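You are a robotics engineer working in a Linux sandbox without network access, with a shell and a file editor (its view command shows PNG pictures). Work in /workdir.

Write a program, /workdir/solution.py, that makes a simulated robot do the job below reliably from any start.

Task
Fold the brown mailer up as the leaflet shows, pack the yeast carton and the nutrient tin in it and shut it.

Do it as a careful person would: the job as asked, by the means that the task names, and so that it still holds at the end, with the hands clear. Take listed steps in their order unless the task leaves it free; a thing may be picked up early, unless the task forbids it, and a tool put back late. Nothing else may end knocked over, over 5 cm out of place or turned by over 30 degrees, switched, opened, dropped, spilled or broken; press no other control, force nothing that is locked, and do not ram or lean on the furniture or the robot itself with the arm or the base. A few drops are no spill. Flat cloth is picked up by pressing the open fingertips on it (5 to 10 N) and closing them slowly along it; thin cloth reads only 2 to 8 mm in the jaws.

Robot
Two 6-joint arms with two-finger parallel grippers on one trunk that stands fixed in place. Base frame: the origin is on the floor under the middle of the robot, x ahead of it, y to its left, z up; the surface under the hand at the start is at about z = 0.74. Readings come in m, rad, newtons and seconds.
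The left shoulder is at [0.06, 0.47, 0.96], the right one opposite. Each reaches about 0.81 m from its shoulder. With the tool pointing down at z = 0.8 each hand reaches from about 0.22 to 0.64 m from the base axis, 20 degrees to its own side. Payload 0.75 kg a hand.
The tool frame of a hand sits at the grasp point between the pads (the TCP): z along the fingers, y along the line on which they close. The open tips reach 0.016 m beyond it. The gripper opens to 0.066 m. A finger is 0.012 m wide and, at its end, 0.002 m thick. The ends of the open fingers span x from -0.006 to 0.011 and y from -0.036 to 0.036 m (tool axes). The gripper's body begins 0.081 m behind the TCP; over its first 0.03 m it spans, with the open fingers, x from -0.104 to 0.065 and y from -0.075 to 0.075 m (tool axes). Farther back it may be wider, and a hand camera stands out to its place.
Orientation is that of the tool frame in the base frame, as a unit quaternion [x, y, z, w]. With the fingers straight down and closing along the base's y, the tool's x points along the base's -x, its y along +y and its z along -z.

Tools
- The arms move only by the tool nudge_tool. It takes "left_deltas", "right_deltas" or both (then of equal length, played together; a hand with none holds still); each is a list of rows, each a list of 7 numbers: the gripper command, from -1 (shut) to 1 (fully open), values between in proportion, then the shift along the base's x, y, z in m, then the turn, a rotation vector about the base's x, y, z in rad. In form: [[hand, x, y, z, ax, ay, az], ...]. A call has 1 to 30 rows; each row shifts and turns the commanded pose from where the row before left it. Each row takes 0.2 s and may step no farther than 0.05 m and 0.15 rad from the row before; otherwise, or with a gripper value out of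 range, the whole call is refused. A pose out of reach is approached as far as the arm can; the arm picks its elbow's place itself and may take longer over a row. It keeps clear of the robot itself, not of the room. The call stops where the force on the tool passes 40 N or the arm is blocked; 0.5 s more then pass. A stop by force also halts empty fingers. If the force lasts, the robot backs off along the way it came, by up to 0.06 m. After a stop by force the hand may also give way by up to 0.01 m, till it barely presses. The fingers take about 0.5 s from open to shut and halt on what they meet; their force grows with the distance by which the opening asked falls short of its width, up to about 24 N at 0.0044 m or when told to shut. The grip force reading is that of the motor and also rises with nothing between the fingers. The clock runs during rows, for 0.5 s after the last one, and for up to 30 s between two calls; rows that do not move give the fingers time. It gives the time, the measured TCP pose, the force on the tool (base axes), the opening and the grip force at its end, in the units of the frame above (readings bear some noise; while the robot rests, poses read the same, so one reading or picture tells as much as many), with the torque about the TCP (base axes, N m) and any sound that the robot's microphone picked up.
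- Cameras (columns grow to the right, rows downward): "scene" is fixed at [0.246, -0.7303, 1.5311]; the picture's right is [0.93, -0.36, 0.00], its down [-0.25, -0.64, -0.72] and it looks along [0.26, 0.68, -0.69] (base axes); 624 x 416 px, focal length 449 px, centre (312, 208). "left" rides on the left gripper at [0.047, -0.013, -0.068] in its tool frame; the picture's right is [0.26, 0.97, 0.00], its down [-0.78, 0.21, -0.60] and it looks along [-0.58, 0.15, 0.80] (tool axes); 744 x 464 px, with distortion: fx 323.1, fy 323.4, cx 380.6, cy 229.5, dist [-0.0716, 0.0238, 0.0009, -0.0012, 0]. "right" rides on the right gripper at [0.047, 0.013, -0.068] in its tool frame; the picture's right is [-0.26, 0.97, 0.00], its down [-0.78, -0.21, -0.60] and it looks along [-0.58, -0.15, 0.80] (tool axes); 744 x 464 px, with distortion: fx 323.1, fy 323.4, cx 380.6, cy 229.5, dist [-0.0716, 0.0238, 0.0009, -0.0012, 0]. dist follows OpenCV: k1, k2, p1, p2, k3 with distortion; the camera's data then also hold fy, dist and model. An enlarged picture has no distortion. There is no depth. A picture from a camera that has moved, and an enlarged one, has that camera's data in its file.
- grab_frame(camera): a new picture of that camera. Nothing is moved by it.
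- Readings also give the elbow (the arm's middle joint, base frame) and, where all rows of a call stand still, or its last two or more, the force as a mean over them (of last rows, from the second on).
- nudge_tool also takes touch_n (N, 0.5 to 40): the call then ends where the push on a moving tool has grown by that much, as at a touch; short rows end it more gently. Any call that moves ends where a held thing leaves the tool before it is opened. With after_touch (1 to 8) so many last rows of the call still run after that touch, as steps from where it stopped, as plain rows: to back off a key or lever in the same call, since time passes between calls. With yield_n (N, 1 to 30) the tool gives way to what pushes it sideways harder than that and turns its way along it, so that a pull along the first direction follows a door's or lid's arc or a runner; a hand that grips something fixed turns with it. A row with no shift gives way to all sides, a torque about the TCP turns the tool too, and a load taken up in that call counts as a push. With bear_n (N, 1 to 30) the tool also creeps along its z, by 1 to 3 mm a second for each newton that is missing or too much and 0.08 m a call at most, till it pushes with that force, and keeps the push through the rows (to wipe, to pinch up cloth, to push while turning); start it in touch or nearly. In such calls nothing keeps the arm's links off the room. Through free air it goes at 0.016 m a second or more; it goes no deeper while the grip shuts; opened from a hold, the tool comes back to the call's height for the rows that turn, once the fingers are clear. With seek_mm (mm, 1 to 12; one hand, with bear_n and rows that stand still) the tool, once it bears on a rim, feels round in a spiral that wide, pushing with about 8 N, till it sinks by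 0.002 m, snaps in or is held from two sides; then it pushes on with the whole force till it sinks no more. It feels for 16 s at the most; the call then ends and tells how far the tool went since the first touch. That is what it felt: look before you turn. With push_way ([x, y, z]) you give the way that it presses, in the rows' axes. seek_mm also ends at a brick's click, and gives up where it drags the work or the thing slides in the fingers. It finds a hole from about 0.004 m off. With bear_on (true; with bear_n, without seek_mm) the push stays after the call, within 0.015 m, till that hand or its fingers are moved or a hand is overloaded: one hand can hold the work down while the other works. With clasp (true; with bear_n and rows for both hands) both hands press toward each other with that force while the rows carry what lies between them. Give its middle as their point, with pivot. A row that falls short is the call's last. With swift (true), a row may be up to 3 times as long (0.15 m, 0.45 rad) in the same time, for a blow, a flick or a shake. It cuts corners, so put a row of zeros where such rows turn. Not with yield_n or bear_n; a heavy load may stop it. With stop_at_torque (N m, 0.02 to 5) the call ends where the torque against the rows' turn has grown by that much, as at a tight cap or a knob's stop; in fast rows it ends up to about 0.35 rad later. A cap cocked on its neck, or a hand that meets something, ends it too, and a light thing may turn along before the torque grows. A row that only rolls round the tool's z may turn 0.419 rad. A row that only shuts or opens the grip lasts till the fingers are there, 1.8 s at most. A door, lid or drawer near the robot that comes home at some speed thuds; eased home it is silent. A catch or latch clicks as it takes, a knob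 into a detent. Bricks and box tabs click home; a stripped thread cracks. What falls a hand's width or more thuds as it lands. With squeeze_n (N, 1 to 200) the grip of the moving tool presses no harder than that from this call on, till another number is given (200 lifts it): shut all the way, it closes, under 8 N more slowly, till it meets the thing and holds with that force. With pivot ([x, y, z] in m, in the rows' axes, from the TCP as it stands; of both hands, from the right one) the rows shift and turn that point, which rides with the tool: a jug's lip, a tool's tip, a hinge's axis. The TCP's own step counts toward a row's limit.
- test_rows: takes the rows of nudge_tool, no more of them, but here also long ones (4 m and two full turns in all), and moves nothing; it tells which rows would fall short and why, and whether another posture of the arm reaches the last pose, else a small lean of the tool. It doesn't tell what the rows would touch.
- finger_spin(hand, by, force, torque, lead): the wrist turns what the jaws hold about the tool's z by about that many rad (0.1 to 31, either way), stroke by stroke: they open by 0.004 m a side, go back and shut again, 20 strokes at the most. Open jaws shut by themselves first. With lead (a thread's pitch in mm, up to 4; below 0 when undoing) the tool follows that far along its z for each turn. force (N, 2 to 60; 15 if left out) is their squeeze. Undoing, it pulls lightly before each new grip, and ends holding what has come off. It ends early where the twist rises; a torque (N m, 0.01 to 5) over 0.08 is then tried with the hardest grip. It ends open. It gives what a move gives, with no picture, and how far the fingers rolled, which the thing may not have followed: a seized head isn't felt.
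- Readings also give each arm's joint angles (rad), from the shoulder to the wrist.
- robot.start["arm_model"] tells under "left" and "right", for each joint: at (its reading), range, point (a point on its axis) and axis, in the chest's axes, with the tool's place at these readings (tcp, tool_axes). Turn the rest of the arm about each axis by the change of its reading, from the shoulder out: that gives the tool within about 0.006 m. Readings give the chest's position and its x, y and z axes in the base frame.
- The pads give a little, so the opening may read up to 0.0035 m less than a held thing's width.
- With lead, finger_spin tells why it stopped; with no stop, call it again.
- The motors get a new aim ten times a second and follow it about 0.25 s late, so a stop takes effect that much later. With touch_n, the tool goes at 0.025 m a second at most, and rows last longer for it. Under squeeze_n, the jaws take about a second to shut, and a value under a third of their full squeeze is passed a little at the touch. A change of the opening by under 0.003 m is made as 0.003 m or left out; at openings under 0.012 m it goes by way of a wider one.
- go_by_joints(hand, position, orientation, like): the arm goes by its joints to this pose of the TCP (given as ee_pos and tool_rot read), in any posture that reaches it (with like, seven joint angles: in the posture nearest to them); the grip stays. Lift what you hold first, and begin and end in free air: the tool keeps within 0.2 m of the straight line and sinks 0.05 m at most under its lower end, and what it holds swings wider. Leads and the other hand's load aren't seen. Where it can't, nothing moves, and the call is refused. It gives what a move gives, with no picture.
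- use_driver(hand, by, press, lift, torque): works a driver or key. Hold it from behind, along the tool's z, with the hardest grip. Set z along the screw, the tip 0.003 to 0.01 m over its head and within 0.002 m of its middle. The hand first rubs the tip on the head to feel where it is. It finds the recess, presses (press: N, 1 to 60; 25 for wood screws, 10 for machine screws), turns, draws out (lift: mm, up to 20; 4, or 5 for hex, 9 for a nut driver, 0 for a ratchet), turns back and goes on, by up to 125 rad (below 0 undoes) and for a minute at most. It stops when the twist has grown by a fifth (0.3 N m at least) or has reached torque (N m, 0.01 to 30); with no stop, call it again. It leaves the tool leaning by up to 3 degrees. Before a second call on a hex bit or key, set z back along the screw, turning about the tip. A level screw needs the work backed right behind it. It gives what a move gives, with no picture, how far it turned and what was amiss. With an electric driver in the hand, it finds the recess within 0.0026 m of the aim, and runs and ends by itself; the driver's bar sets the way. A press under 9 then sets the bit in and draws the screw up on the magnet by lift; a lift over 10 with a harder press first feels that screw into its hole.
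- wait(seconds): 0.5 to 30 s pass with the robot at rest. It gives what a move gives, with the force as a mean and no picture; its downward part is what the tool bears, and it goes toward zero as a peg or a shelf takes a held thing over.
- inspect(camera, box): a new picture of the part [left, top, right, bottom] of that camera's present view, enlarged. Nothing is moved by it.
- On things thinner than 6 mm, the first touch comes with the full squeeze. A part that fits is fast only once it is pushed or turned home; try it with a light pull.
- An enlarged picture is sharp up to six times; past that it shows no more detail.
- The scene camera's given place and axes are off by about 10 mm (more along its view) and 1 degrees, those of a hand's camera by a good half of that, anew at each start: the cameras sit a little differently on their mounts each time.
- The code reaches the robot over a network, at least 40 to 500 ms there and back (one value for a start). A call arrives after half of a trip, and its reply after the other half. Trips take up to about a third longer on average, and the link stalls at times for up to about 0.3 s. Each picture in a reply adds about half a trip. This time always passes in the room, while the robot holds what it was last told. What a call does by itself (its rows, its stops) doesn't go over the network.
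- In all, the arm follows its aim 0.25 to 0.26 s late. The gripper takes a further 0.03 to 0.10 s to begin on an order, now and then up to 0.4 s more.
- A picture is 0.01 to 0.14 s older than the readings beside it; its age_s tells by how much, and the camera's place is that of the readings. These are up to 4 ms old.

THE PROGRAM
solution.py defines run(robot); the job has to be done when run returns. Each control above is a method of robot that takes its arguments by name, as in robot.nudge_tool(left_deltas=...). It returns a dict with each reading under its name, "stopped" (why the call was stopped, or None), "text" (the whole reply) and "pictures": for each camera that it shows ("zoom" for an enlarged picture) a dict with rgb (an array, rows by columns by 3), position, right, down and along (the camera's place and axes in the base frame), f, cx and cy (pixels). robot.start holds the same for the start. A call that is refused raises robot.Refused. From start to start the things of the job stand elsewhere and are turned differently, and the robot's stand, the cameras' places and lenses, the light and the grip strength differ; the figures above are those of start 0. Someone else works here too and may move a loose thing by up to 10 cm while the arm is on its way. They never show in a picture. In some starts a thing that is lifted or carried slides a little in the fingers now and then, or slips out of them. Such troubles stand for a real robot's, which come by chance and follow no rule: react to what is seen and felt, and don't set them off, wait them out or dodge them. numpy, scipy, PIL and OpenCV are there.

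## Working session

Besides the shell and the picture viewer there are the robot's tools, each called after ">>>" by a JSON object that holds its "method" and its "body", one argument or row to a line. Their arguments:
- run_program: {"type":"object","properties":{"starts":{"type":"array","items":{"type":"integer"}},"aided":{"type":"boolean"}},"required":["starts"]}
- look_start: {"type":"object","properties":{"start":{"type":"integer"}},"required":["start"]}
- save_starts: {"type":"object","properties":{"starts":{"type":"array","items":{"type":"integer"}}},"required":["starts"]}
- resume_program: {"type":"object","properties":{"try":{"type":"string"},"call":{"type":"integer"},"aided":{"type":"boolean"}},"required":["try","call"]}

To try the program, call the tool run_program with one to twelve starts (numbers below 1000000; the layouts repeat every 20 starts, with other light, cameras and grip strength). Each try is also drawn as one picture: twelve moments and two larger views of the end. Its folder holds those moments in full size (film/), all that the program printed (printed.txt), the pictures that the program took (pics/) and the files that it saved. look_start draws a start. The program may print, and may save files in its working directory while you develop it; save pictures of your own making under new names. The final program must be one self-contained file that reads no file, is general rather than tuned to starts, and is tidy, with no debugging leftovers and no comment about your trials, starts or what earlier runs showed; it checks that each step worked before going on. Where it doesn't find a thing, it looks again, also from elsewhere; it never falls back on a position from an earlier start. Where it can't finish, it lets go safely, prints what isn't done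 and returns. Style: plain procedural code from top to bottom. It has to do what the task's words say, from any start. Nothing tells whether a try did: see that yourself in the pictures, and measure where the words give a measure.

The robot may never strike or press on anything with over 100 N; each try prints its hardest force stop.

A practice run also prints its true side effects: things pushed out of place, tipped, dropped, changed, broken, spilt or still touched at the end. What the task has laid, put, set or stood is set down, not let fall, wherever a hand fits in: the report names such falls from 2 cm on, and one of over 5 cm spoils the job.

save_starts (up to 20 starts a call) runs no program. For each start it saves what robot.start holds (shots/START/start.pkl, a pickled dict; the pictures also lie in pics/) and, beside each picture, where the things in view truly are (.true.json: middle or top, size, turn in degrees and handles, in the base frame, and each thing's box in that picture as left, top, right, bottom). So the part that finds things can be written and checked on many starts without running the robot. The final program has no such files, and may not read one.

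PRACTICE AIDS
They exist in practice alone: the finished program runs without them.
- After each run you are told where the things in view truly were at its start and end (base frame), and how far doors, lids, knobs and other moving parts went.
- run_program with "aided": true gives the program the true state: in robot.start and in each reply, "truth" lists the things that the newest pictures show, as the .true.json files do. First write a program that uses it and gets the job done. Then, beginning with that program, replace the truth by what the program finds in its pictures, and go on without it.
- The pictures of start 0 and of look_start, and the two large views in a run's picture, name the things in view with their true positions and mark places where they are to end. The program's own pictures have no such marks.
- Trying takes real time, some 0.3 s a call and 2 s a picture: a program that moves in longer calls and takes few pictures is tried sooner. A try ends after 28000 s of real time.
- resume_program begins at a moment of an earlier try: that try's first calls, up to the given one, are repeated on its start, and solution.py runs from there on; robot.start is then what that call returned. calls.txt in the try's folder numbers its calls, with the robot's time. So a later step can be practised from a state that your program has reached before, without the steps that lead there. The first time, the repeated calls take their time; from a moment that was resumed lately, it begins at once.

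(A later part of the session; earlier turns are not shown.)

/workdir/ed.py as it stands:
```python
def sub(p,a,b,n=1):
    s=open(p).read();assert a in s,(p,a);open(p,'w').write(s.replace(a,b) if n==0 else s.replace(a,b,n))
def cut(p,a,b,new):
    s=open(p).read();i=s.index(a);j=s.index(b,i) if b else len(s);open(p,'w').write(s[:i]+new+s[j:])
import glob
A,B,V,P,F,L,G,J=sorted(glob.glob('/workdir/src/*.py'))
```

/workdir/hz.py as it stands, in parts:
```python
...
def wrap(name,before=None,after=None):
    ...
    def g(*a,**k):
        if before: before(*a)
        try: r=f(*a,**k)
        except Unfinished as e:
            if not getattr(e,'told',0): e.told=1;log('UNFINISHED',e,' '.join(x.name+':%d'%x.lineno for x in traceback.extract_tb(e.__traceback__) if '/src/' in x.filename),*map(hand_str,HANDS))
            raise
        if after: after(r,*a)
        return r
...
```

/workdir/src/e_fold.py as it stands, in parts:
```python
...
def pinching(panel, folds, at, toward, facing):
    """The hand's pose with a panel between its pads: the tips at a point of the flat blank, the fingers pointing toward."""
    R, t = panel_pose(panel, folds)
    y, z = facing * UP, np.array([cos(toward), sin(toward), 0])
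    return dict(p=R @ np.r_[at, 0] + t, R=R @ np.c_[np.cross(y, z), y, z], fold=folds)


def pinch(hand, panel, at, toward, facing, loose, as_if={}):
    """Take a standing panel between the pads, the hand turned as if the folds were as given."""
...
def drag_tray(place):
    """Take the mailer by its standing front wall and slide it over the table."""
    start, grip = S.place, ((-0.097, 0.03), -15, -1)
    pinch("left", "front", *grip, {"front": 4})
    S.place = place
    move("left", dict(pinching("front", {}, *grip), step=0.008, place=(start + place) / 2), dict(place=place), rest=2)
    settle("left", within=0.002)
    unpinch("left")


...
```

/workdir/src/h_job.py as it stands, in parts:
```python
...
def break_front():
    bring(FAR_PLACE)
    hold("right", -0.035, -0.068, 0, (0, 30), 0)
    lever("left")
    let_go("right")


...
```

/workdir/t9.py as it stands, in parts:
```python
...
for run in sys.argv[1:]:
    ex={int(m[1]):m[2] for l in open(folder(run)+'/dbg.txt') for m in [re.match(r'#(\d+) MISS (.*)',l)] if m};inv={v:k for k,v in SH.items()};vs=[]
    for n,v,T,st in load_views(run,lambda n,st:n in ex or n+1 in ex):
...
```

```bash
cd /workdir; python3 - <<'E'
from ed import *
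sub(F,'''((-0.097, 0.03), -15, -1)
    pinch("left", "front", *grip, {"front": 4})''','''((-0.1, 0.03), -15, -1)
    pinch("left", "front", *grip, {"front": 4}, {"front": 90})''')
sub(F,'dict(pinching("front", {}, *grip), step=0.008','dict(pinching("front", {"front": 90}, *grip), step=0.008')
sub(J,'-0.035, -0.068, 0, (0, 30), 0)','-0.04, -0.074, 0, (0, 32), 0)')
E
cat > sm.sh <<'E'
#!/bin/bash
# sm.sh RUN START [from-pattern [to-pattern]] : compact log
sed -n "/${3:-.}/,/${4:-== end}/p" runs/$(printf %03d $1)_start$2/dbg.txt | sed -E "s/ e\([^)]*\)//; s/ +/ /g; s/ d\(-?0,-?0,-?0\)//; s/\| true/|/" | cut -c1-${W:-150}
E
chmod +x sm.sh; cat > st.py <<'E'
"st.py RUN: one line per start with the steps taken and troubles"
import sys,glob,re
AB=dict(calibrate_arms='cal',clear_away='clr',break_back='bB',break_front='bF',raise_front='rF',raise_back='rB',fold_ear='e',lift_side='lift',lock_side='lock',square_wing='w',square_tuck='tk',lower_lid='lid')
for d in sorted(glob.glob('/workdir/runs/%03d_*'%int(sys.argv[1]))):
    o=[]
    for l in open(d+'/dbg.txt'):
        w=l.split()
        if len(w)>2 and w[1]=='==': o.append(AB.get(w[2],w[2])+''.join(x[0].upper() for x in w[3:-1])+(w[0] if len(sys.argv)>2 else ''))
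        elif len(w)>1 and w[1] in('UNFINISHED','REFUSED','Traceback'): o.append('[%s %s]'%(w[0],re.sub(r' l\[.*','',' '.join(w[2:]))[-45:]))
        elif len(w)>1 and w[1]=='STOP': o.append('STOP'+w[0])
    print(d.split('start')[1],' '.join(o))
E
```

```text
(no output)
```

>>> {"method": "run_program", "body": {
  "starts": [22,23,24,26,31,36],
  "aided": true
}}

```text
start 22: the program ran to its end; ended at 1160 s after 617 calls; force stops 1, the hardest at 45 N; side effects: none; picture: runs/056_start22/film.png
truly, at the start (base frame, m): brown mailer middle [0.333, -0.048, 0.741], turned -52.0 degrees; yeast carton middle [0.574, 0.275, 0.749], turned -111.0 degrees; brown mailer inside top [0.336, -0.046, 0.743], turned -52.0 degrees; nutrient tin middle [0.332, -0.323, 0.749], turned 21.0 degrees; brown mailer right outer wall middle [0.409, -0.146, 0.741], turned to 0.0 degrees (shut 90.0, open 0.0); brown mailer right wall top middle [0.429, -0.173, 0.741], turned to 0.0 degrees (shut 90.0, open 0.0); brown mailer right front ear middle [0.333, -0.196, 0.741], turned to -0.0 degrees (shut 90.0, open 0.0); brown mailer right inner wall middle [0.45, -0.199, 0.741], turned to 0.0 degrees (shut 90.0, open 0.0); brown mailer right back ear middle [0.476, -0.086, 0.741], turned to 0.0 degrees (shut 90.0, open 0.0); brown mailer front wall middle [0.26, -0.104, 0.741], turned to 0.0 degrees (shut 90.0, open 0.0); brown mailer back wall middle [0.406, 0.008, 0.741], turned to -0.0 degrees (shut 90.0, open 0.0); brown mailer right lid wing middle [0.542, -0.019, 0.741], turned to 0.0 degrees (shut 90.0, open 0.0); brown mailer left outer wall middle [0.257, 0.05, 0.741], turned to 0.0 degrees (shut 90.0, open 0.0); brown mailer left wall top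 middle [0.236, 0.077, 0.741], turned to 0.0 degrees (shut 90.0, open 0.0); brown mailer left back ear middle [0.333, 0.1, 0.741], turned to 0.0 degrees (shut 90.0, open 0.0); brown mailer left inner wall middle [0.216, 0.103, 0.741], turned to 0.0 degrees (shut 90.0, open 0.0)
truly, at the end (base frame, m): brown mailer middle [0.352, 0.099, 0.741], turned -89.0 degrees; yeast carton middle [0.36, 0.134, 0.752], turned 179.0 degrees; brown mailer inside top [0.356, 0.099, 0.743], turned -89.0 degrees; nutrient tin middle [0.358, 0.07, 0.752], turned 108.0 degrees; brown mailer left lid wing middle [0.392, 0.18, 0.864], turned to 93.9 degrees (shut 90.0, open 0.0); brown mailer right lid wing middle [0.394, 0.018, 0.864], turned to 89.7 degrees (shut 90.0, open 0.0); brown mailer left wall top middle [0.35, 0.189, 0.802], turned to 93.6 degrees (shut 90.0, open 0.0); brown mailer tuck flap middle [0.42, 0.1, 0.949], turned to -1.1 degrees (shut 90.0, open 0.0); brown mailer right wall top middle [0.353, 0.009, 0.802], turned to 93.7 degrees (shut 90.0, open 0.0); brown mailer left outer wall middle [0.35, 0.193, 0.772], turned to 89.6 degrees (shut 90.0, open 0.0); brown mailer left front ear middle [0.317, 0.189, 0.77], turned to 89.5 degrees (shut 90.0, open 0.0); brown mailer left inner wall middle [0.35, 0.186, 0.772], turned to 85.7 degrees (shut 90.0, open 0.0); brown mailer right outer wall middle [0.353, 0.006, 0.772], turned to 89.6 degrees (shut 90.0, open 0.0); brown mailer left back ear middle [0.385, 0.19, 0.771], turned to 89.5 degrees (shut 90.0, open 0.0); brown mailer right front ear middle [0.319, 0.009, 0.77], turned to 89.5 degrees (shut 90.0, open 0.0); brown mailer lid middle [0.416, 0.1, 0.862], turned to -1.4 degrees (shut 90.0, open 0.0)
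truly, parts that move: brown mailer right outer wall turns from 90 (shut) to 0 (open) degrees: 0 at the start, 0 to 90.4 on the way, 89.6 at the end; brown mailer right wall top turns from 90 (shut) to 0 (open) degrees: 0 at the start, -0.2 to 99 on the way, 93.7 at the end; brown mailer right front ear turns from 90 (shut) to 0 (open) degrees: -0 at the start, -27.8 to 147.9 on the way, 89.5 at the end; brown mailer right inner wall turns from 90 (shut) to 0 (open) degrees: 0 at the start, 0 to 109.1 on the way, 85.6 at the end; brown mailer right back ear turns from 90 (shut) to 0 (open) degrees: 0 at the start, -6.3 to 146.4 on the way, 89.5 at the end; brown mailer front wall turns from 90 (shut) to 0 (open) degrees: 0 at the start, 0 to 148.5 on the way, 90.5 at the end; brown mailer back wall turns from 90 (shut) to 0 (open) degrees: -0 at the start, -0 to 89.4 on the way, 89.3 at the end; brown mailer right lid wing turns from 90 (shut) to 0 (open) degrees: 0 at the start, -0.7 to 155.9 on the way, 89.7 at the end
Not done: shutting the lid (the mailer does not look as it should).

start 23: the program ran to its end; ended at 1071 s after 590 calls; force stops 0; side effects: none; picture: runs/056_start23/film.png
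truly, at the start (base frame, m): brown mailer middle [0.274, 0.115, 0.741], turned -101.0 degrees; yeast carton middle [0.348, 0.427, 0.749], turned 105.0 degrees; brown mailer inside top [0.278, 0.114, 0.743], turned -101.0 degrees; nutrient tin middle [0.296, -0.227, 0.749], turned -146.0 degrees; brown mailer right outer wall middle [0.251, -0.007, 0.741], turned to 0.0 degrees (shut 90.0, open 0.0); brown mailer right back ear middle [0.341, -0.018, 0.741], turned to 0.0 degrees (shut 90.0, open 0.0); brown mailer right wall top middle [0.244, -0.04, 0.741], turned to 0.0 degrees (shut 90.0, open 0.0); brown mailer right inner wall middle [0.238, -0.073, 0.741], turned to 0.0 degrees (shut 90.0, open 0.0); brown mailer back wall middle [0.365, 0.097, 0.741], turned to -0.0 degrees (shut 90.0, open 0.0); brown mailer right lid wing middle [0.434, -0.023, 0.741], turned to 0.0 degrees (shut 90.0, open 0.0); brown mailer lid middle [0.453, 0.08, 0.741], turned to -0.0 degrees (shut 90.0, open 0.0); brown mailer left back ear middle [0.386, 0.213, 0.741], turned to 0.0 degrees (shut 90.0, open 0.0); brown mailer left outer wall middle [0.298, 0.237, 0.741], turned to 0.0 degrees (shut 90.0, open 0.0); brown mailer left front ear middle [0.207, 0.247, 0.741], turned to -0.0 degrees (shut 90.0, open 0.0); brown mailer left lid wing middle [0.474, 0.182, 0.741], turned to 0.0 degrees (shut 90.0, open 0.0); brown mailer tuck flap middle [0.538, 0.063, 0.741], turned to -0.0 degrees (shut 90.0, open 0.0)
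truly, at the end (base frame, m): brown mailer middle [0.357, 0.086, 0.741], turned -92.0 degrees; yeast carton middle [0.365, 0.118, 0.752], turned -2.0 degrees; brown mailer inside top [0.361, 0.086, 0.743], turned -92.0 degrees; nutrient tin middle [0.315, -0.335, 0.749], turned -147.0 degrees; brown mailer right lid wing middle [0.415, -0.021, 0.864], turned to -0.0 degrees (shut 90.0, open 0.0); brown mailer left lid wing middle [0.422, 0.188, 0.864], turned to 1.2 degrees (shut 90.0, open 0.0); brown mailer right wall top middle [0.354, -0.004, 0.802], turned to 94.0 degrees (shut 90.0, open 0.0); brown mailer left wall top middle [0.361, 0.176, 0.803], turned to 90.2 degrees (shut 90.0, open 0.0); brown mailer tuck flap middle [0.418, 0.084, 0.949], turned to -1.1 degrees (shut 90.0, open 0.0); brown mailer right outer wall middle [0.354, -0.008, 0.772], turned to 89.6 degrees (shut 90.0, open 0.0); brown mailer right front ear middle [0.32, -0.003, 0.771], turned to 89.5 degrees (shut 90.0, open 0.0); brown mailer right inner wall middle [0.354, 0.0, 0.772], turned to 85.3 degrees (shut 90.0, open 0.0); brown mailer left outer wall middle [0.361, 0.179, 0.772], turned to 89.5 degrees (shut 90.0, open 0.0); brown mailer left front ear middle [0.327, 0.177, 0.771], turned to 89.5 degrees (shut 90.0, open 0.0); brown mailer right back ear middle [0.388, -0.006, 0.771], turned to 89.5 degrees (shut 90.0, open 0.0); brown mailer left inner wall middle [0.361, 0.172, 0.772], turned to 89.2 degrees (shut 90.0, open 0.0)
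truly, parts that move: brown mailer right outer wall turns from 90 (shut) to 0 (open) degrees: 0 at the start, -0.2 to 90.4 on the way, 89.6 at the end; brown mailer right back ear turns from 90 (shut) to 0 (open) degrees: 0 at the start, -5.8 to 146.1 on the way, 89.5 at the end; brown mailer right wall top turns from 90 (shut) to 0 (open) degrees: 0 at the start, -0.2 to 99.3 on the way, 94 at the end; brown mailer right inner wall turns from 90 (shut) to 0 (open) degrees: 0 at the start, 0 to 108.7 on the way, 85.3 at the end; brown mailer back wall turns from 90 (shut) to 0 (open) degrees: -0 at the start, -0 to 89.4 on the way, 89.4 at the end; brown mailer right lid wing turns from 90 (shut) to 0 (open) degrees: 0 at the start, 0 to 0 on the way, -0 at the end; brown mailer lid turns from 90 (shut) to 0 (open) degrees: -0 at the start, -1.3 to 15 on the way, 1.5 at the end; brown mailer left back ear turns from 90 (shut) to 0 (open) degrees: 0 at the start, -0.8 to 144.3 on the way, 89.5 at the end
Not done: packing the yeast carton, packing the nutrient tin, shutting the lid (the yeast carton was not found).

start 24: the program ran to its end; ended at 1001 s after 525 calls; force stops 4, the hardest at 45 N; side effects: none; picture: runs/056_start24/film.png
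truly, at the start (base frame, m): brown mailer middle [0.342, 0.004, 0.741], turned -65.0 degrees; yeast carton middle [0.374, 0.361, 0.749], turned -29.0 degrees; brown mailer inside top [0.346, 0.006, 0.743], turned -65.0 degrees; nutrient tin middle [0.36, -0.313, 0.749], turned 98.0 degrees; brown mailer right front ear middle [0.308, -0.141, 0.741], turned to -0.0 degrees (shut 90.0, open 0.0); brown mailer right outer wall middle [0.394, -0.109, 0.741], turned to 0.0 degrees (shut 90.0, open 0.0); brown mailer right wall top middle [0.408, -0.14, 0.741], turned to 0.0 degrees (shut 90.0, open 0.0); brown mailer right inner wall middle [0.422, -0.17, 0.741], turned to 0.0 degrees (shut 90.0, open 0.0); brown mailer front wall middle [0.259, -0.034, 0.741], turned to 0.0 degrees (shut 90.0, open 0.0); brown mailer right back ear middle [0.473, -0.065, 0.741], turned to 0.0 degrees (shut 90.0, open 0.0); brown mailer left wall top middle [0.276, 0.147, 0.741], turned to 0.0 degrees (shut 90.0, open 0.0); brown mailer left outer wall middle [0.29, 0.117, 0.741], turned to 0.0 degrees (shut 90.0, open 0.0); brown mailer left inner wall middle [0.262, 0.178, 0.741], turned to 0.0 degrees (shut 90.0, open 0.0); brown mailer left front ear middle [0.21, 0.073, 0.741], turned to -0.0 degrees (shut 90.0, open 0.0); brown mailer back wall middle [0.426, 0.042, 0.741], turned to -0.0 degrees (shut 90.0, open 0.0); brown mailer left back ear middle [0.375, 0.148, 0.741], turned to 0.0 degrees (shut 90.0, open 0.0)
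truly, at the end (base frame, m): brown mailer middle [0.365, 0.084, 0.741], turned -91.0 degrees; yeast carton middle [0.377, 0.461, 0.749], turned -90.0 degrees; brown mailer inside top [0.369, 0.084, 0.743], turned -91.0 degrees; nutrient tin middle [0.36, -0.313, 0.749], turned 98.0 degrees; brown mailer left inner wall middle [0.368, 0.209, 0.814], turned to 7.6 degrees (shut 90.0, open 0.0); brown mailer right lid wing middle [0.449, -0.022, 0.861], turned to 0.1 degrees (shut 90.0, open 0.0); brown mailer left lid wing middle [0.454, 0.187, 0.861], turned to 1.3 degrees (shut 90.0, open 0.0); brown mailer left wall top middle [0.368, 0.223, 0.784], turned to 67.8 degrees (shut 90.0, open 0.0); brown mailer left front ear middle [0.331, 0.177, 0.773], turned to 86.2 degrees (shut 90.0, open 0.0); brown mailer right front ear middle [0.326, -0.008, 0.773], turned to 83.7 degrees (shut 90.0, open 0.0); brown mailer right inner wall middle [0.36, -0.107, 0.742], turned to 0.1 degrees (shut 90.0, open 0.0); brown mailer left outer wall middle [0.367, 0.201, 0.761], turned to 40.2 degrees (shut 90.0, open 0.0); brown mailer right back ear middle [0.404, -0.01, 0.776], turned to 82.3 degrees (shut 90.0, open 0.0); brown mailer right wall top middle [0.361, -0.073, 0.742], turned to 0.9 degrees (shut 90.0, open 0.0); brown mailer tuck flap middle [0.468, 0.082, 0.945], turned to -0.1 degrees (shut 90.0, open 0.0); brown mailer left back ear middle [0.408, 0.176, 0.776], turned to 83.8 degrees (shut 90.0, open 0.0)
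truly, parts that move: brown mailer right front ear turns from 90 (shut) to 0 (open) degrees: -0 at the start, -26.2 to 149.5 on the way, 83.7 at the end; brown mailer right outer wall turns from 90 (shut) to 0 (open) degrees: 0 at the start, -1 to 4.6 on the way, 0 at the end; brown mailer right wall top turns from 90 (shut) to 0 (open) degrees: 0 at the start, -0.2 to 1.1 on the way, 0.9 at the end; brown mailer right inner wall turns from 90 (shut) to 0 (open) degrees: 0 at the start, 0 to 0.3 on the way, 0.1 at the end; brown mailer front wall turns from 90 (shut) to 0 (open) degrees: 0 at the start, 0 to 147.5 on the way, 86.1 at the end; brown mailer right back ear turns from 90 (shut) to 0 (open) degrees: 0 at the start, -6.5 to 142.8 on the way, 82.3 at the end; brown mailer left wall top turns from 90 (shut) to 0 (open) degrees: 0 at the start, 0 to 123.7 on the way, 67.8 at the end; brown mailer left outer wall turns from 90 (shut) to 0 (open) degrees: 0 at the start, -0.1 to 90.5 on the way, 40.2 at the end
Not done: folding the mailer, packing the yeast carton, packing the nutrient tin, shutting the lid (the left inner panel would not stay folded).

start 26: the program ran to its end; ended at 905 s after 461 calls; force stops 4, the hardest at 43 N; side effects: none; picture: runs/056_start26/film.png
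truly, at the start (base frame, m): brown mailer middle [0.327, -0.086, 0.741], turned -90.0 degrees; yeast carton middle [0.403, 0.198, 0.749], turned 10.0 degrees; brown mailer inside top [0.331, -0.086, 0.743], turned -90.0 degrees; nutrient tin middle [0.498, -0.334, 0.749], turned -38.0 degrees; brown mailer left outer wall middle [0.326, 0.038, 0.741], turned to 0.0 degrees (shut 90.0, open 0.0); brown mailer left wall top middle [0.326, 0.072, 0.741], turned to 0.0 degrees (shut 90.0, open 0.0); brown mailer left front ear middle [0.235, 0.031, 0.741], turned to -0.0 degrees (shut 90.0, open 0.0); brown mailer left inner wall middle [0.326, 0.105, 0.741], turned to 0.0 degrees (shut 90.0, open 0.0); brown mailer left back ear middle [0.417, 0.032, 0.741], turned to 0.0 degrees (shut 90.0, open 0.0); brown mailer front wall middle [0.235, -0.087, 0.741], turned to 0.0 degrees (shut 90.0, open 0.0); brown mailer right inner wall middle [0.328, -0.277, 0.741], turned to 0.0 degrees (shut 90.0, open 0.0); brown mailer right wall top middle [0.327, -0.244, 0.741], turned to 0.0 degrees (shut 90.0, open 0.0); brown mailer right back ear middle [0.418, -0.203, 0.741], turned to 0.0 degrees (shut 90.0, open 0.0); brown mailer right outer wall middle [0.327, -0.21, 0.741], turned to 0.0 degrees (shut 90.0, open 0.0); brown mailer back wall middle [0.419, -0.086, 0.741], turned to -0.0 degrees (shut 90.0, open 0.0); brown mailer right lid wing middle [0.511, -0.19, 0.741], turned to 0.0 degrees (shut 90.0, open 0.0)
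truly, at the end (base frame, m): brown mailer middle [0.363, 0.084, 0.741], turned -90.0 degrees; yeast carton middle [0.368, 0.461, 0.749], turned -90.0 degrees; brown mailer inside top [0.367, 0.084, 0.743], turned -90.0 degrees; nutrient tin middle [0.498, -0.334, 0.749], turned -38.0 degrees; brown mailer left lid wing middle [0.446, 0.189, 0.862], turned to 1.3 degrees (shut 90.0, open 0.0); brown mailer right lid wing middle [0.447, -0.02, 0.861], turned to -0.0 degrees (shut 90.0, open 0.0); brown mailer left inner wall middle [0.362, 0.194, 0.808], turned to 53.8 degrees (shut 90.0, open 0.0); brown mailer left wall top middle [0.362, 0.22, 0.789], turned to 48.5 degrees (shut 90.0, open 0.0); brown mailer left front ear middle [0.326, 0.176, 0.773], turned to 85.2 degrees (shut 90.0, open 0.0); brown mailer left outer wall middle [0.362, 0.199, 0.764], turned to 46.2 degrees (shut 90.0, open 0.0); brown mailer tuck flap middle [0.461, 0.085, 0.946], turned to -0.1 degrees (shut 90.0, open 0.0); brown mailer right front ear middle [0.326, -0.014, 0.773], turned to 73.2 degrees (shut 90.0, open 0.0); brown mailer right inner wall middle [0.364, -0.107, 0.742], turned to 0.1 degrees (shut 90.0, open 0.0); brown mailer left back ear middle [0.403, 0.178, 0.776], turned to 83.4 degrees (shut 90.0, open 0.0); brown mailer right wall top middle [0.364, -0.074, 0.742], turned to 0.5 degrees (shut 90.0, open 0.0); brown mailer right back ear middle [0.404, -0.01, 0.776], turned to 80.3 degrees (shut 90.0, open 0.0)
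truly, parts that move: brown mailer left outer wall turns from 90 (shut) to 0 (open) degrees: 0 at the start, -0.1 to 90.4 on the way, 46.2 at the end; brown mailer left wall top turns from 90 (shut) to 0 (open) degrees: 0 at the start, 0 to 82.3 on the way, 48.5 at the end; brown mailer left front ear turns from 90 (shut) to 0 (open) degrees: -0 at the start, -23.5 to 147 on the way, 85.2 at the end; brown mailer left inner wall turns from 90 (shut) to 0 (open) degrees: 0 at the start, 0 to 120.7 on the way, 53.8 at the end; brown mailer left back ear turns from 90 (shut) to 0 (open) degrees: 0 at the start, -0.8 to 144.7 on the way, 83.4 at the end; brown mailer front wall turns from 90 (shut) to 0 (open) degrees: 0 at the start, 0 to 146.6 on the way, 85.4 at the end; brown mailer right inner wall turns from 90 (shut) to 0 (open) degrees: 0 at the start, 0 to 0.3 on the way, 0.1 at the end; brown mailer right wall top turns from 90 (shut) to 0 (open) degrees: 0 at the start, -0.2 to 0.5 on the way, 0.5 at the end
Not done: folding the mailer, packing the yeast carton, packing the nutrient tin, shutting the lid (the left inner panel would not stay folded).

start 31: the program ran to its end; ended at 1014 s after 514 calls; force stops 0; side effects: none; picture: runs/056_start31/film.png
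truly, at the start (base frame, m): brown mailer middle [0.368, 0.081, 0.741], turned -47.0 degrees; yeast carton middle [0.334, 0.341, 0.749], turned -50.0 degrees; brown mailer inside top [0.371, 0.084, 0.743], turned -47.0 degrees; nutrient tin middle [0.303, -0.418, 0.749], turned 170.0 degrees; brown mailer right front ear middle [0.383, -0.067, 0.741], turned to -0.0 degrees (shut 90.0, open 0.0); brown mailer left outer wall middle [0.283, 0.171, 0.741], turned to 0.0 degrees (shut 90.0, open 0.0); brown mailer left wall top middle [0.26, 0.196, 0.741], turned to 0.0 degrees (shut 90.0, open 0.0); brown mailer left back ear middle [0.354, 0.229, 0.741], turned to 0.0 degrees (shut 90.0, open 0.0); brown mailer left front ear middle [0.222, 0.104, 0.741], turned to -0.0 degrees (shut 90.0, open 0.0); brown mailer front wall middle [0.302, 0.018, 0.741], turned to 0.0 degrees (shut 90.0, open 0.0); brown mailer left inner wall middle [0.237, 0.22, 0.741], turned to 0.0 degrees (shut 90.0, open 0.0); brown mailer back wall middle [0.436, 0.144, 0.741], turned to -0.0 degrees (shut 90.0, open 0.0); brown mailer right outer wall middle [0.453, -0.009, 0.741], turned to 0.0 degrees (shut 90.0, open 0.0); brown mailer right wall top middle [0.477, -0.034, 0.741], turned to 0.0 degrees (shut 90.0, open 0.0); brown mailer right inner wall middle [0.499, -0.058, 0.741], turned to 0.0 degrees (shut 90.0, open 0.0); brown mailer left lid wing middle [0.43, 0.283, 0.741], turned to 0.0 degrees (shut 90.0, open 0.0)
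truly, at the end (base frame, m): brown mailer middle [0.354, 0.094, 0.742], turned -91.0 degrees; yeast carton middle [0.359, 0.127, 0.752], turned -1.0 degrees; brown mailer inside top [0.358, 0.094, 0.743], turned -91.0 degrees; nutrient tin middle [0.303, -0.418, 0.749], turned 170.0 degrees; brown mailer right lid wing middle [0.413, -0.012, 0.864], turned to -0.1 degrees (shut 90.0, open 0.0); brown mailer left lid wing middle [0.416, 0.197, 0.864], turned to 1.3 degrees (shut 90.0, open 0.0); brown mailer left wall top middle [0.356, 0.184, 0.803], turned to 90.1 degrees (shut 90.0, open 0.0); brown mailer right wall top middle [0.352, 0.004, 0.802], turned to 94.9 degrees (shut 90.0, open 0.0); brown mailer tuck flap middle [0.413, 0.093, 0.949], turned to -0.3 degrees (shut 90.0, open 0.0); brown mailer right outer wall middle [0.352, 0.0, 0.772], turned to 89.6 degrees (shut 90.0, open 0.0); brown mailer left outer wall middle [0.356, 0.187, 0.772], turned to 89.5 degrees (shut 90.0, open 0.0); brown mailer left front ear middle [0.321, 0.185, 0.771], turned to 89.5 degrees (shut 90.0, open 0.0); brown mailer right front ear middle [0.318, 0.005, 0.771], turned to 89.5 degrees (shut 90.0, open 0.0); brown mailer left inner wall middle [0.356, 0.18, 0.772], turned to 89.3 degrees (shut 90.0, open 0.0); brown mailer right inner wall middle [0.352, 0.007, 0.772], turned to 85.4 degrees (shut 90.0, open 0.0); brown mailer right back ear middle [0.386, 0.003, 0.771], turned to 89.5 degrees (shut 90.0, open 0.0)
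truly, parts that move: brown mailer right front ear turns from 90 (shut) to 0 (open) degrees: -0 at the start, -27.8 to 148.9 on the way, 89.5 at the end; brown mailer left outer wall turns from 90 (shut) to 0 (open) degrees: 0 at the start, -0.1 to 90.4 on the way, 89.5 at the end; brown mailer left wall top turns from 90 (shut) to 0 (open) degrees: 0 at the start, 0 to 90.5 on the way, 90.1 at the end; brown mailer left back ear turns from 90 (shut) to 0 (open) degrees: 0 at the start, -0.8 to 144.6 on the way, 89.5 at the end; brown mailer left front ear turns from 90 (shut) to 0 (open) degrees: -0 at the start, -27.8 to 148 on the way, 89.5 at the end; brown mailer front wall turns from 90 (shut) to 0 (open) degrees: 0 at the start, 0 to 148.5 on the way, 89.9 at the end; brown mailer left inner wall turns from 90 (shut) to 0 (open) degrees: 0 at the start, 0 to 110.2 on the way, 89.3 at the end; brown mailer back wall turns from 90 (shut) to 0 (open) degrees: -0 at the start, -0 to 89.3 on the way, 89.3 at the end
Not done: packing the yeast carton, packing the nutrient tin, shutting the lid (the yeast carton was not found).

start 36: the program ran to its end; ended at 105 s after 68 calls; force stops 1, the hardest at 40 N; side effects: refill left front ear is still touched; picture: runs/056_start36/film.png
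truly, at the start (base frame, m): brown mailer middle [0.328, -0.085, 0.741], turned -74.0 degrees; yeast carton middle [0.287, 0.336, 0.749], turned -42.0 degrees; brown mailer inside top [0.332, -0.083, 0.743], turned -74.0 degrees; nutrient tin middle [0.215, -0.342, 0.749], turned -116.0 degrees; brown mailer right outer wall middle [0.361, -0.204, 0.741], turned to 0.0 degrees (shut 90.0, open 0.0); brown mailer right wall top middle [0.37, -0.237, 0.741], turned to 0.0 degrees (shut 90.0, open 0.0); brown mailer right inner wall middle [0.379, -0.269, 0.741], turned to 0.0 degrees (shut 90.0, open 0.0); brown mailer right back ear middle [0.447, -0.173, 0.741], turned to 0.0 degrees (shut 90.0, open 0.0); brown mailer right front ear middle [0.272, -0.222, 0.741], turned to -0.0 degrees (shut 90.0, open 0.0); brown mailer back wall middle [0.417, -0.06, 0.741], turned to -0.0 degrees (shut 90.0, open 0.0); brown mailer front wall middle [0.239, -0.109, 0.741], turned to 0.0 degrees (shut 90.0, open 0.0); brown mailer left wall top middle [0.285, 0.068, 0.741], turned to 0.0 degrees (shut 90.0, open 0.0); brown mailer left inner wall middle [0.276, 0.1, 0.741], turned to 0.0 degrees (shut 90.0, open 0.0); brown mailer left outer wall middle [0.295, 0.035, 0.741], turned to 0.0 degrees (shut 90.0, open 0.0); brown mailer right lid wing middle [0.533, -0.136, 0.741], turned to 0.0 degrees (shut 90.0, open 0.0); brown mailer left front ear middle [0.209, 0.004, 0.741], turned to -0.0 degrees (shut 90.0, open 0.0)
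truly, at the end (base frame, m): brown mailer middle [0.319, -0.036, 0.793], turned -67.0 degrees; yeast carton middle [0.366, 0.456, 0.749], turned -90.0 degrees; brown mailer inside top [0.323, -0.035, 0.794], turned -67.0 degrees; nutrient tin middle [0.215, -0.342, 0.749], turned -116.0 degrees; brown mailer front wall middle [0.238, -0.074, 0.813], turned to 2.0 degrees (shut 90.0, open 0.0); brown mailer right front ear middle [0.284, -0.18, 0.796], turned to -0.1 degrees (shut 90.0, open 0.0); brown mailer right outer wall middle [0.367, -0.149, 0.775], turned to 0.3 degrees (shut 90.0, open 0.0); brown mailer left inner wall middle [0.244, 0.138, 0.82], turned to 0.0 degrees (shut 90.0, open 0.0); brown mailer right wall top middle [0.38, -0.18, 0.771], turned to 1.2 degrees (shut 90.0, open 0.0); brown mailer left front ear middle [0.193, 0.033, 0.83], turned to 1.5 degrees (shut 90.0, open 0.0); brown mailer right inner wall middle [0.393, -0.21, 0.768], turned to 1.1 degrees (shut 90.0, open 0.0); brown mailer left wall top middle [0.257, 0.108, 0.815], turned to 0.1 degrees (shut 90.0, open 0.0); brown mailer back wall middle [0.401, 0.002, 0.775], turned to 2.8 degrees (shut 90.0, open 0.0); brown mailer right back ear middle [0.445, -0.106, 0.759], turned to -0.0 degrees (shut 90.0, open 0.0); brown mailer left back ear middle [0.354, 0.108, 0.793], turned to 0.0 degrees (shut 90.0, open 0.0); brown mailer left outer wall middle [0.271, 0.077, 0.811], turned to -0.3 degrees (shut 90.0, open 0.0)
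truly, parts that move: brown mailer right outer wall turns from 90 (shut) to 0 (open) degrees: 0 at the start, 0 to 0.3 on the way, 0.3 at the end; brown mailer right wall top turns from 90 (shut) to 0 (open) degrees: 0 at the start, 0 to 1.2 on the way, 1.2 at the end; brown mailer right inner wall turns from 90 (shut) to 0 (open) degrees: 0 at the start, 0 to 1.1 on the way, 1.1 at the end; brown mailer right back ear turns from 90 (shut) to 0 (open) degrees: 0 at the start, 0 to 0.1 on the way, -0 at the end; brown mailer right front ear turns from 90 (shut) to 0 (open) degrees: -0 at the start, -0.1 to -0 on the way, -0.1 at the end; brown mailer back wall turns from 90 (shut) to 0 (open) degrees: -0 at the start, -0.5 to 2.8 on the way, 2.8 at the end; brown mailer front wall turns from 90 (shut) to 0 (open) degrees: 0 at the start, 0 to 2 on the way, 2 at the end; brown mailer left wall top turns from 90 (shut) to 0 (open) degrees: 0 at the start, 0 to 0.1 on the way, 0.1 at the end
Not done: folding the mailer, packing the yeast carton, packing the nutrient tin, shutting the lid (a hand was stopped on its way).
```

```bash
cd /workdir && ls && wc -l src/*.py && cat solution.py && cat hz.py && cat st.py sm.sh lg.py sv.py ed.py
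```

```text
__pycache__
ba.py
cal1.py
cal2.py
chk.py
dev.py
ed.py
fitj.py
fitj2.py
fitj3.py
flt.sh
hz.py
kin.py
lg.py
pics
rect.py
runs
sh.sh
shots
sm.sh
solution.py
src
src_bak1
src_bak2
st.py
start0
sv.py
t1.py
t2.py
t3.py
t4.py
t5.py
t6.py
t7.py
t8.py
t9.py
tools_sheet.py
top.py
v
vis.py
  241 src/a_motion.py
  120 src/b_model.py
  235 src/c_vision.py
   90 src/d_prepare.py
  355 src/e_fold.py
   77 src/f_lid.py
  150 src/g_goods.py
  173 src/h_job.py
 1441 total
import sys; sys.path.insert(0,'/workdir')
from hz import *
@guarded
def run(robot):
    D.fix=D.spy=True
    C.run(start(robot))
"""dev harness: loads src/*.py as one module, counts calls, keeps truth, logs to dbg.txt, snapshots state before each step"""
import os
for k in('OMP_NUM_THREADS','OPENBLAS_NUM_THREADS'): os.environ.setdefault(k,'1')
import glob, pickle, copy, types, sys, numpy as np, cv2, time, traceback
cv2.setNumThreads(1)
np.set_printoptions(precision=1,suppress=True,linewidth=170)
C=types.ModuleType('core');sys.modules['core']=C
for f in sorted(glob.glob('/workdir/src/*.py')): exec(compile(open(f).read(),f,'exec'),C.__dict__)
globals().update({k:v for k,v in C.__dict__.items() if not k.startswith('__') and k!='run'})
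D=types.SimpleNamespace(n=0,truth={},seen=[],live=False,fix=False,spy=False,depth=0)
def log(*a):
    if D.live: print('#%d'%D.n,*a,file=open('dbg.txt','a'))
def dump(f,x):
    if D.live: pickle.dump(x,open(f,'ab'))
def loads(f):
    with open(f,'rb') as h:
        while 1:
            try: yield pickle.load(h)
            except EOFError: return
def slim(r): return {k:v for k,v in r.items() if k not in('pictures','truth','text')}
class Proxy:
    def __init__(s,r): s.r=r;s.start=r.start;s.Refused=r.Refused;upd(r.start);D.live=True
    def __getattr__(s,k):
        def f(**kw):
            try: r=getattr(s.r,k)(**kw)
            except s.r.Refused as e: D.n+=1;log('REFUSED',k,str(e)[:200]);raise
            D.n+=1;upd(r)
            if r.get('stopped'): log('STOP',r['stopped'][:150])
            for l in r['text'].split('\n'):
                if any(w in l.lower() for w in('sound','click','thud','short','heard','out of reach')): log('TXT',l[:200])
            if k=='nudge_tool': dump('log.pk',(D.n,{h:dict(goal=a.goal,told=a.told,sag=a.sag,way=a.way,q=a.q,offset=a.offset) for h,a in S.arm.items()},slim(r),[h for h in HANDS if h+'_deltas' in kw],S.place))
            return r
        return f
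def upd(r):
    if r.get('truth'):
        for t in r['truth']: D.truth[t['name'].replace('brown mailer ','')]=dict(t,n=D.n)
        D.seen=[t['name'].replace('brown mailer ','') for t in r['truth']]
_mv=C.make_view
def _make_view(camera,picture):
    if D.live:
        os.makedirs('im',exist_ok=True);cv2.imwrite('im/%d.jpg'%D.n,picture['rgb'][...,::-1],[1,96,cv2.IMWRITE_JPEG_SAMPLING_FACTOR,0x111111])
        dump('views.pk',(D.n,camera,dict(picture,rgb=None),slim(S.reply),(S.arm,S.place,S.fold),D.truth,[f.name for f in traceback.extract_stack() if '/src/' in f.filename]))
    return _mv(camera,picture)
C.make_view=_make_view
def folder(run): return glob.glob('/workdir/runs/%03d_start%s'%(int(str(run).split('.')[0]),(str(run).split('.')+['*'])[1]))[0]
def marks(run): return list(loads(folder(run)+'/marks.pk'))
def start(robot,run=None,n=None):
    S.robot=Proxy(robot);S.reply=robot.start
    if run is None: return S.robot
    st=[m for m in marks(run) if m['n']==n][0]
    S.__dict__.update(st['S']);D.n=st['n'];D.truth=st['truth']
    if abs(robot.start['time']-S.reply['time'])>20: print('RESUME MISMATCH',D.n,robot.start['time'],S.reply['time'])
def mark(label):
    st={k:v for k,v in S.__dict__.items() if k!='robot'};st['reply']=slim(S.reply);st['heard']=''
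    dump('marks.pk',dict(S=st,n=D.n,truth=D.truth,label=label));log('==',label,'t=%d'%S.reply['time'])
TN={'front':'front wall','back':'back wall','lid':'lid','tuck':'tuck flap'}
for h in HANDS: TN.update({h+' front ear':h+' front ear',h+' back ear':h+' back ear',h+' wing':h+' lid wing',h+' outer':h+' outer wall',h+' top':h+' wall top',h+' inner':h+' inner wall'})
SH={n:{'front':'F','back':'B','lid':'Lid','tuck':'Tk'}.get(n,''.join(w[0] for w in n.split())) for n in TN}
def tplace(T=None):
    m=(T or D.truth)['brown mailer'];return np.array([m['centre'][0],m['centre'][1],np.radians(m['yaw']+90)])
def tfold(T=None):
    T=T or D.truth;return {n:T[t]['now'] if t in T else 0 for n,t in TN.items()}
def mm(p): return '(%s)'%','.join('%.0f'%x for x in np.array(p)*[1000,1000,57.3])
def angs():
    "true folds that changed since last told"
    if 'brown mailer' not in D.truth: return ''
    f=tfold();old=getattr(D,'old',None) or dict.fromkeys(f,0);ch=[n for n in f if abs(f[n]-old[n])>2.5];D.old={n:f[n] if n in ch else old[n] for n in f};m=D.truth['brown mailer']
    return ' '.join('%s=%.0f'%(SH[n],f[n]) for n in ch)+' @'+mm(tplace())+(' tilt%s'%m['tilt'] if m['tilt'] else '')
def local(p): return (p-spot(0,0))@box_axes()
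def hand_str(h): return h[0]+str((local(true_pose(h)[0])*1000).round().astype(int)).replace('  ',' ')+'g%.0f/%.0f'%(S.reply[h+'_finger_gap']*1000,S.reply[h+'_finger_force'])
def overlay(view,place=None,fold=None,reach=3):
    im=view.rgb[...,::-1].astype('u1').copy();poses=panel_poses(S.place if place is None else place,fold or S.fold)
    im[view.hidden>0,0]=110
    for p in outline_in(view,poses)[2]: cv2.circle(im,(int(p[0]*16),int(p[1]*16)),14,(0,0,255),-1,cv2.LINE_AA,4)
    for p in match_edges(view,poses,reach).at: cv2.circle(im,(int(p[0]*16),int(p[1]*16)),14,(0,255,0),-1,cv2.LINE_AA,4)
    return im
def load_views(run,want=lambda n,stack:True):
    "yields (n, view, truth, stack) with S set as it was"
    d=folder(run)
    for n,camera,picture,reply,(arm,place,fold),T,stack in loads(d+'/views.pk'):
        if want(n,stack):
            S.reply,S.arm,S.place,S.fold=reply,arm,place,fold
            yield n,_mv(camera,dict(picture,rgb=cv2.imread(d+'/im/%d.jpg'%n)[...,::-1])),T,stack
def sheet(ims,cols=3,w=500,out='/workdir/v/s1.png'):
    ims=[cv2.resize(i,(w,int(w*0.624)),interpolation=cv2.INTER_AREA) for i in ims];ims+=[ims[0]*0]*(-len(ims)%cols)
    cv2.imwrite(out,np.vstack([np.hstack(ims[i:i+cols]) for i in range(0,len(ims),cols)]))
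def wrap(name,before=None,after=None):
    f=getattr(C,name,None)
    if not f: return
    def g(*a,**k):
        if before: before(*a)
        try: r=f(*a,**k)
        except Unfinished as e:
            if not getattr(e,'told',0): e.told=1;log('UNFINISHED',e,' '.join(x.name+':%d'%x.lineno for x in traceback.extract_tb(e.__traceback__) if '/src/' in x.filename),*map(hand_str,HANDS))
            raise
        if after: after(r,*a)
        return r
    setattr(C,name,g);globals()[name]=g
STEPS='calibrate_arms clear_away break_back break_front raise_front raise_back fold_ear lift_side lock_side seat_side pack square_wing square_tuck lower_lid'.split()
def instrument():
    for k in STEPS: wrap(k,lambda *a,k=k:mark(' '.join([k]+[x for x in a if isinstance(x,str)])))
    wrap('fit_mailer',None,lambda r,*a:setattr(D,'fit',r))
    def est(names): return ' '.join('%s=%.0f'%(SH[n],D.fit.fold[n]) for n in names)+' n%d/%.2f'%(D.fit.count,D.fit.share)+(' e'+mm(D.fit.place-tplace()) if D.truth else mm(D.fit.place))
    def exam(r,*names):
        log('EXAM',est(dict.fromkeys(names+('front','back','lid'))),'| true',angs())
        if D.truth:
            bad=[n for n,a in tfold().items() if abs(a-S.fold[n])>10 and D.truth.get(TN[n],{}).get('n',0)>=D.n-1]
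            if bad: log('MISS',*['%s=%.0f(%.0f)'%(SH[n],S.fold[n],tfold()[n]) for n in bad])
            if D.fix: S.fold.update({n:tfold()[n] for n in bad})
    wrap('examine',None,exam)
    wrap('glance',lambda *a:setattr(D,'was',S.place),lambda r,h,loose={}:log(' glance',est(loose),'d'+mm(S.place-D.was),'|',angs()))
    wrap('fit_arms',None,lambda r,*a:log('CAL',r,*[(S.arm[h].offset*1000).round().astype(int) for h in HANDS],mm(S.place-tplace()) if D.truth else ''))
    def good(r,view,name):
        t=D.truth.get(name);log(' good',name[-6:],view.camera,None if r is None else mm(r),t and ('true',mm([*t['centre'][:2],np.radians(t['yaw'])]),t['foot_top_z'][0],t['tilt']))
    wrap('good_in',None,good)
    wrap('take',None,lambda r,name:log(' took',r,hand_str(GOODS[name].hand)))
    wrap('withdraw',lambda:log('WITHDRAW'))
    def spy(r,h,*a):
        if D.spy and len(a)>3: C.look(h);log('  ',[f.name+':%d'%f.lineno for f in traceback.extract_stack() if '/src/' in f.filename][-1],hand_str(h),angs())
    wrap('work',None,spy);wrap('move',None,spy)
def guarded(f):
    def run(robot):
        if robot: instrument()
        try: f(robot)
        except Unfinished as e: print('UNFINISHED',e)
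        except Exception: log(traceback.format_exc());print(traceback.format_exc()[-400:])
        if robot: mark('end')
    return run
"st.py RUN: one line per start with the steps taken and troubles"
import sys,glob,re
AB=dict(calibrate_arms='cal',clear_away='clr',break_back='bB',break_front='bF',raise_front='rF',raise_back='rB',fold_ear='e',lift_side='lift',lock_side='lock',square_wing='w',square_tuck='tk',lower_lid='lid')
for d in sorted(glob.glob('/workdir/runs/%03d_*'%int(sys.argv[1]))):
    o=[]
    for l in open(d+'/dbg.txt'):
        w=l.split()
        if len(w)>2 and w[1]=='==': o.append(AB.get(w[2],w[2])+''.join(x[0].upper() for x in w[3:-1])+(w[0] if len(sys.argv)>2 else ''))
        elif len(w)>1 and w[1] in('UNFINISHED','REFUSED','Traceback'): o.append('[%s %s]'%(w[0],re.sub(r' l\[.*','',' '.join(w[2:]))[-45:]))
        elif len(w)>1 and w[1]=='STOP': o.append('STOP'+w[0])
    print(d.split('start')[1],' '.join(o))
#!/bin/bash
# sm.sh RUN START [from-pattern [to-pattern]] : compact log
sed -n "/${3:-.}/,/${4:-== end}/p" runs/$(printf %03d $1)_start$2/dbg.txt | sed -E "s/ e\([^)]*\)//; s/ +/ /g; s/ d\(-?0,-?0,-?0\)//; s/\| true/|/" | cut -c1-${W:-150}
"lg.py RUN.START a b [l|r]: goal / error log"
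from hz import *
a,b=int(sys.argv[2]),int(sys.argv[3]);m=marks(sys.argv[1])[-1];S.__dict__.update(m['S'])
I=lambda x:' '.join('%d'%round(v) for v in x)
for n,arms,r,moved,place in loads(folder(sys.argv[1])+'/log.pk'):
    if a<=n<=b:
        S.reply=r;S.place=place
        for h in moved:
            if h[0] in (sys.argv[4:] or 'lr'):
                g=arms[h]['goal'];p,R=true_pose(h)
                print(n,h[0],'goal',I(local(g['p'])*1000),'err',((p-g['p'])@box_axes()*1000),'rot',I(np.degrees(turn_between(g['R'],R))),'ld',I(g['load'][:3]),'F',I(r[h+'_force']),'gap %.0f>%.1f/%.0f'%(g['gap']*1000,r[h+'_finger_gap']*1000,r[h+'_finger_force']))
"sv.py RUN.START n1 n2 ... : sheet of the views taken at these call numbers (o = overlay, cN = columns)"
from hz import *
ov='o' in sys.argv;cols=([int(a[1:]) for a in sys.argv if a[0]=='c' and a[1:].isdigit()]+[3])[0];jobs=[]
for a in sys.argv[1:]:
    if '.' in a: jobs.append((a,[]))
    elif a.isdigit(): jobs[-1][1].append(int(a))
ims=[]
for run,want in jobs:
  for n,v,T,st in load_views(run,lambda n,st:n in want):
    im=overlay(v) if ov else v.rgb[...,::-1].astype('u1').copy()
    cv2.putText(im,'%s %d %s'%(run,n,v.camera),(8,24),0,0.8,(0,255,255),2);ims.append(im)
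sheet(ims,cols,1480//cols if cols>1 else 744)
def sub(p,a,b,n=1):
    s=open(p).read();assert a in s,(p,a);open(p,'w').write(s.replace(a,b) if n==0 else s.replace(a,b,n))
def cut(p,a,b,new):
    s=open(p).read();i=s.index(a);j=s.index(b,i) if b else len(s);open(p,'w').write(s[:i]+new+s[j:])
import glob
A,B,V,P,F,L,G,J=sorted(glob.glob('/workdir/src/*.py'))
```

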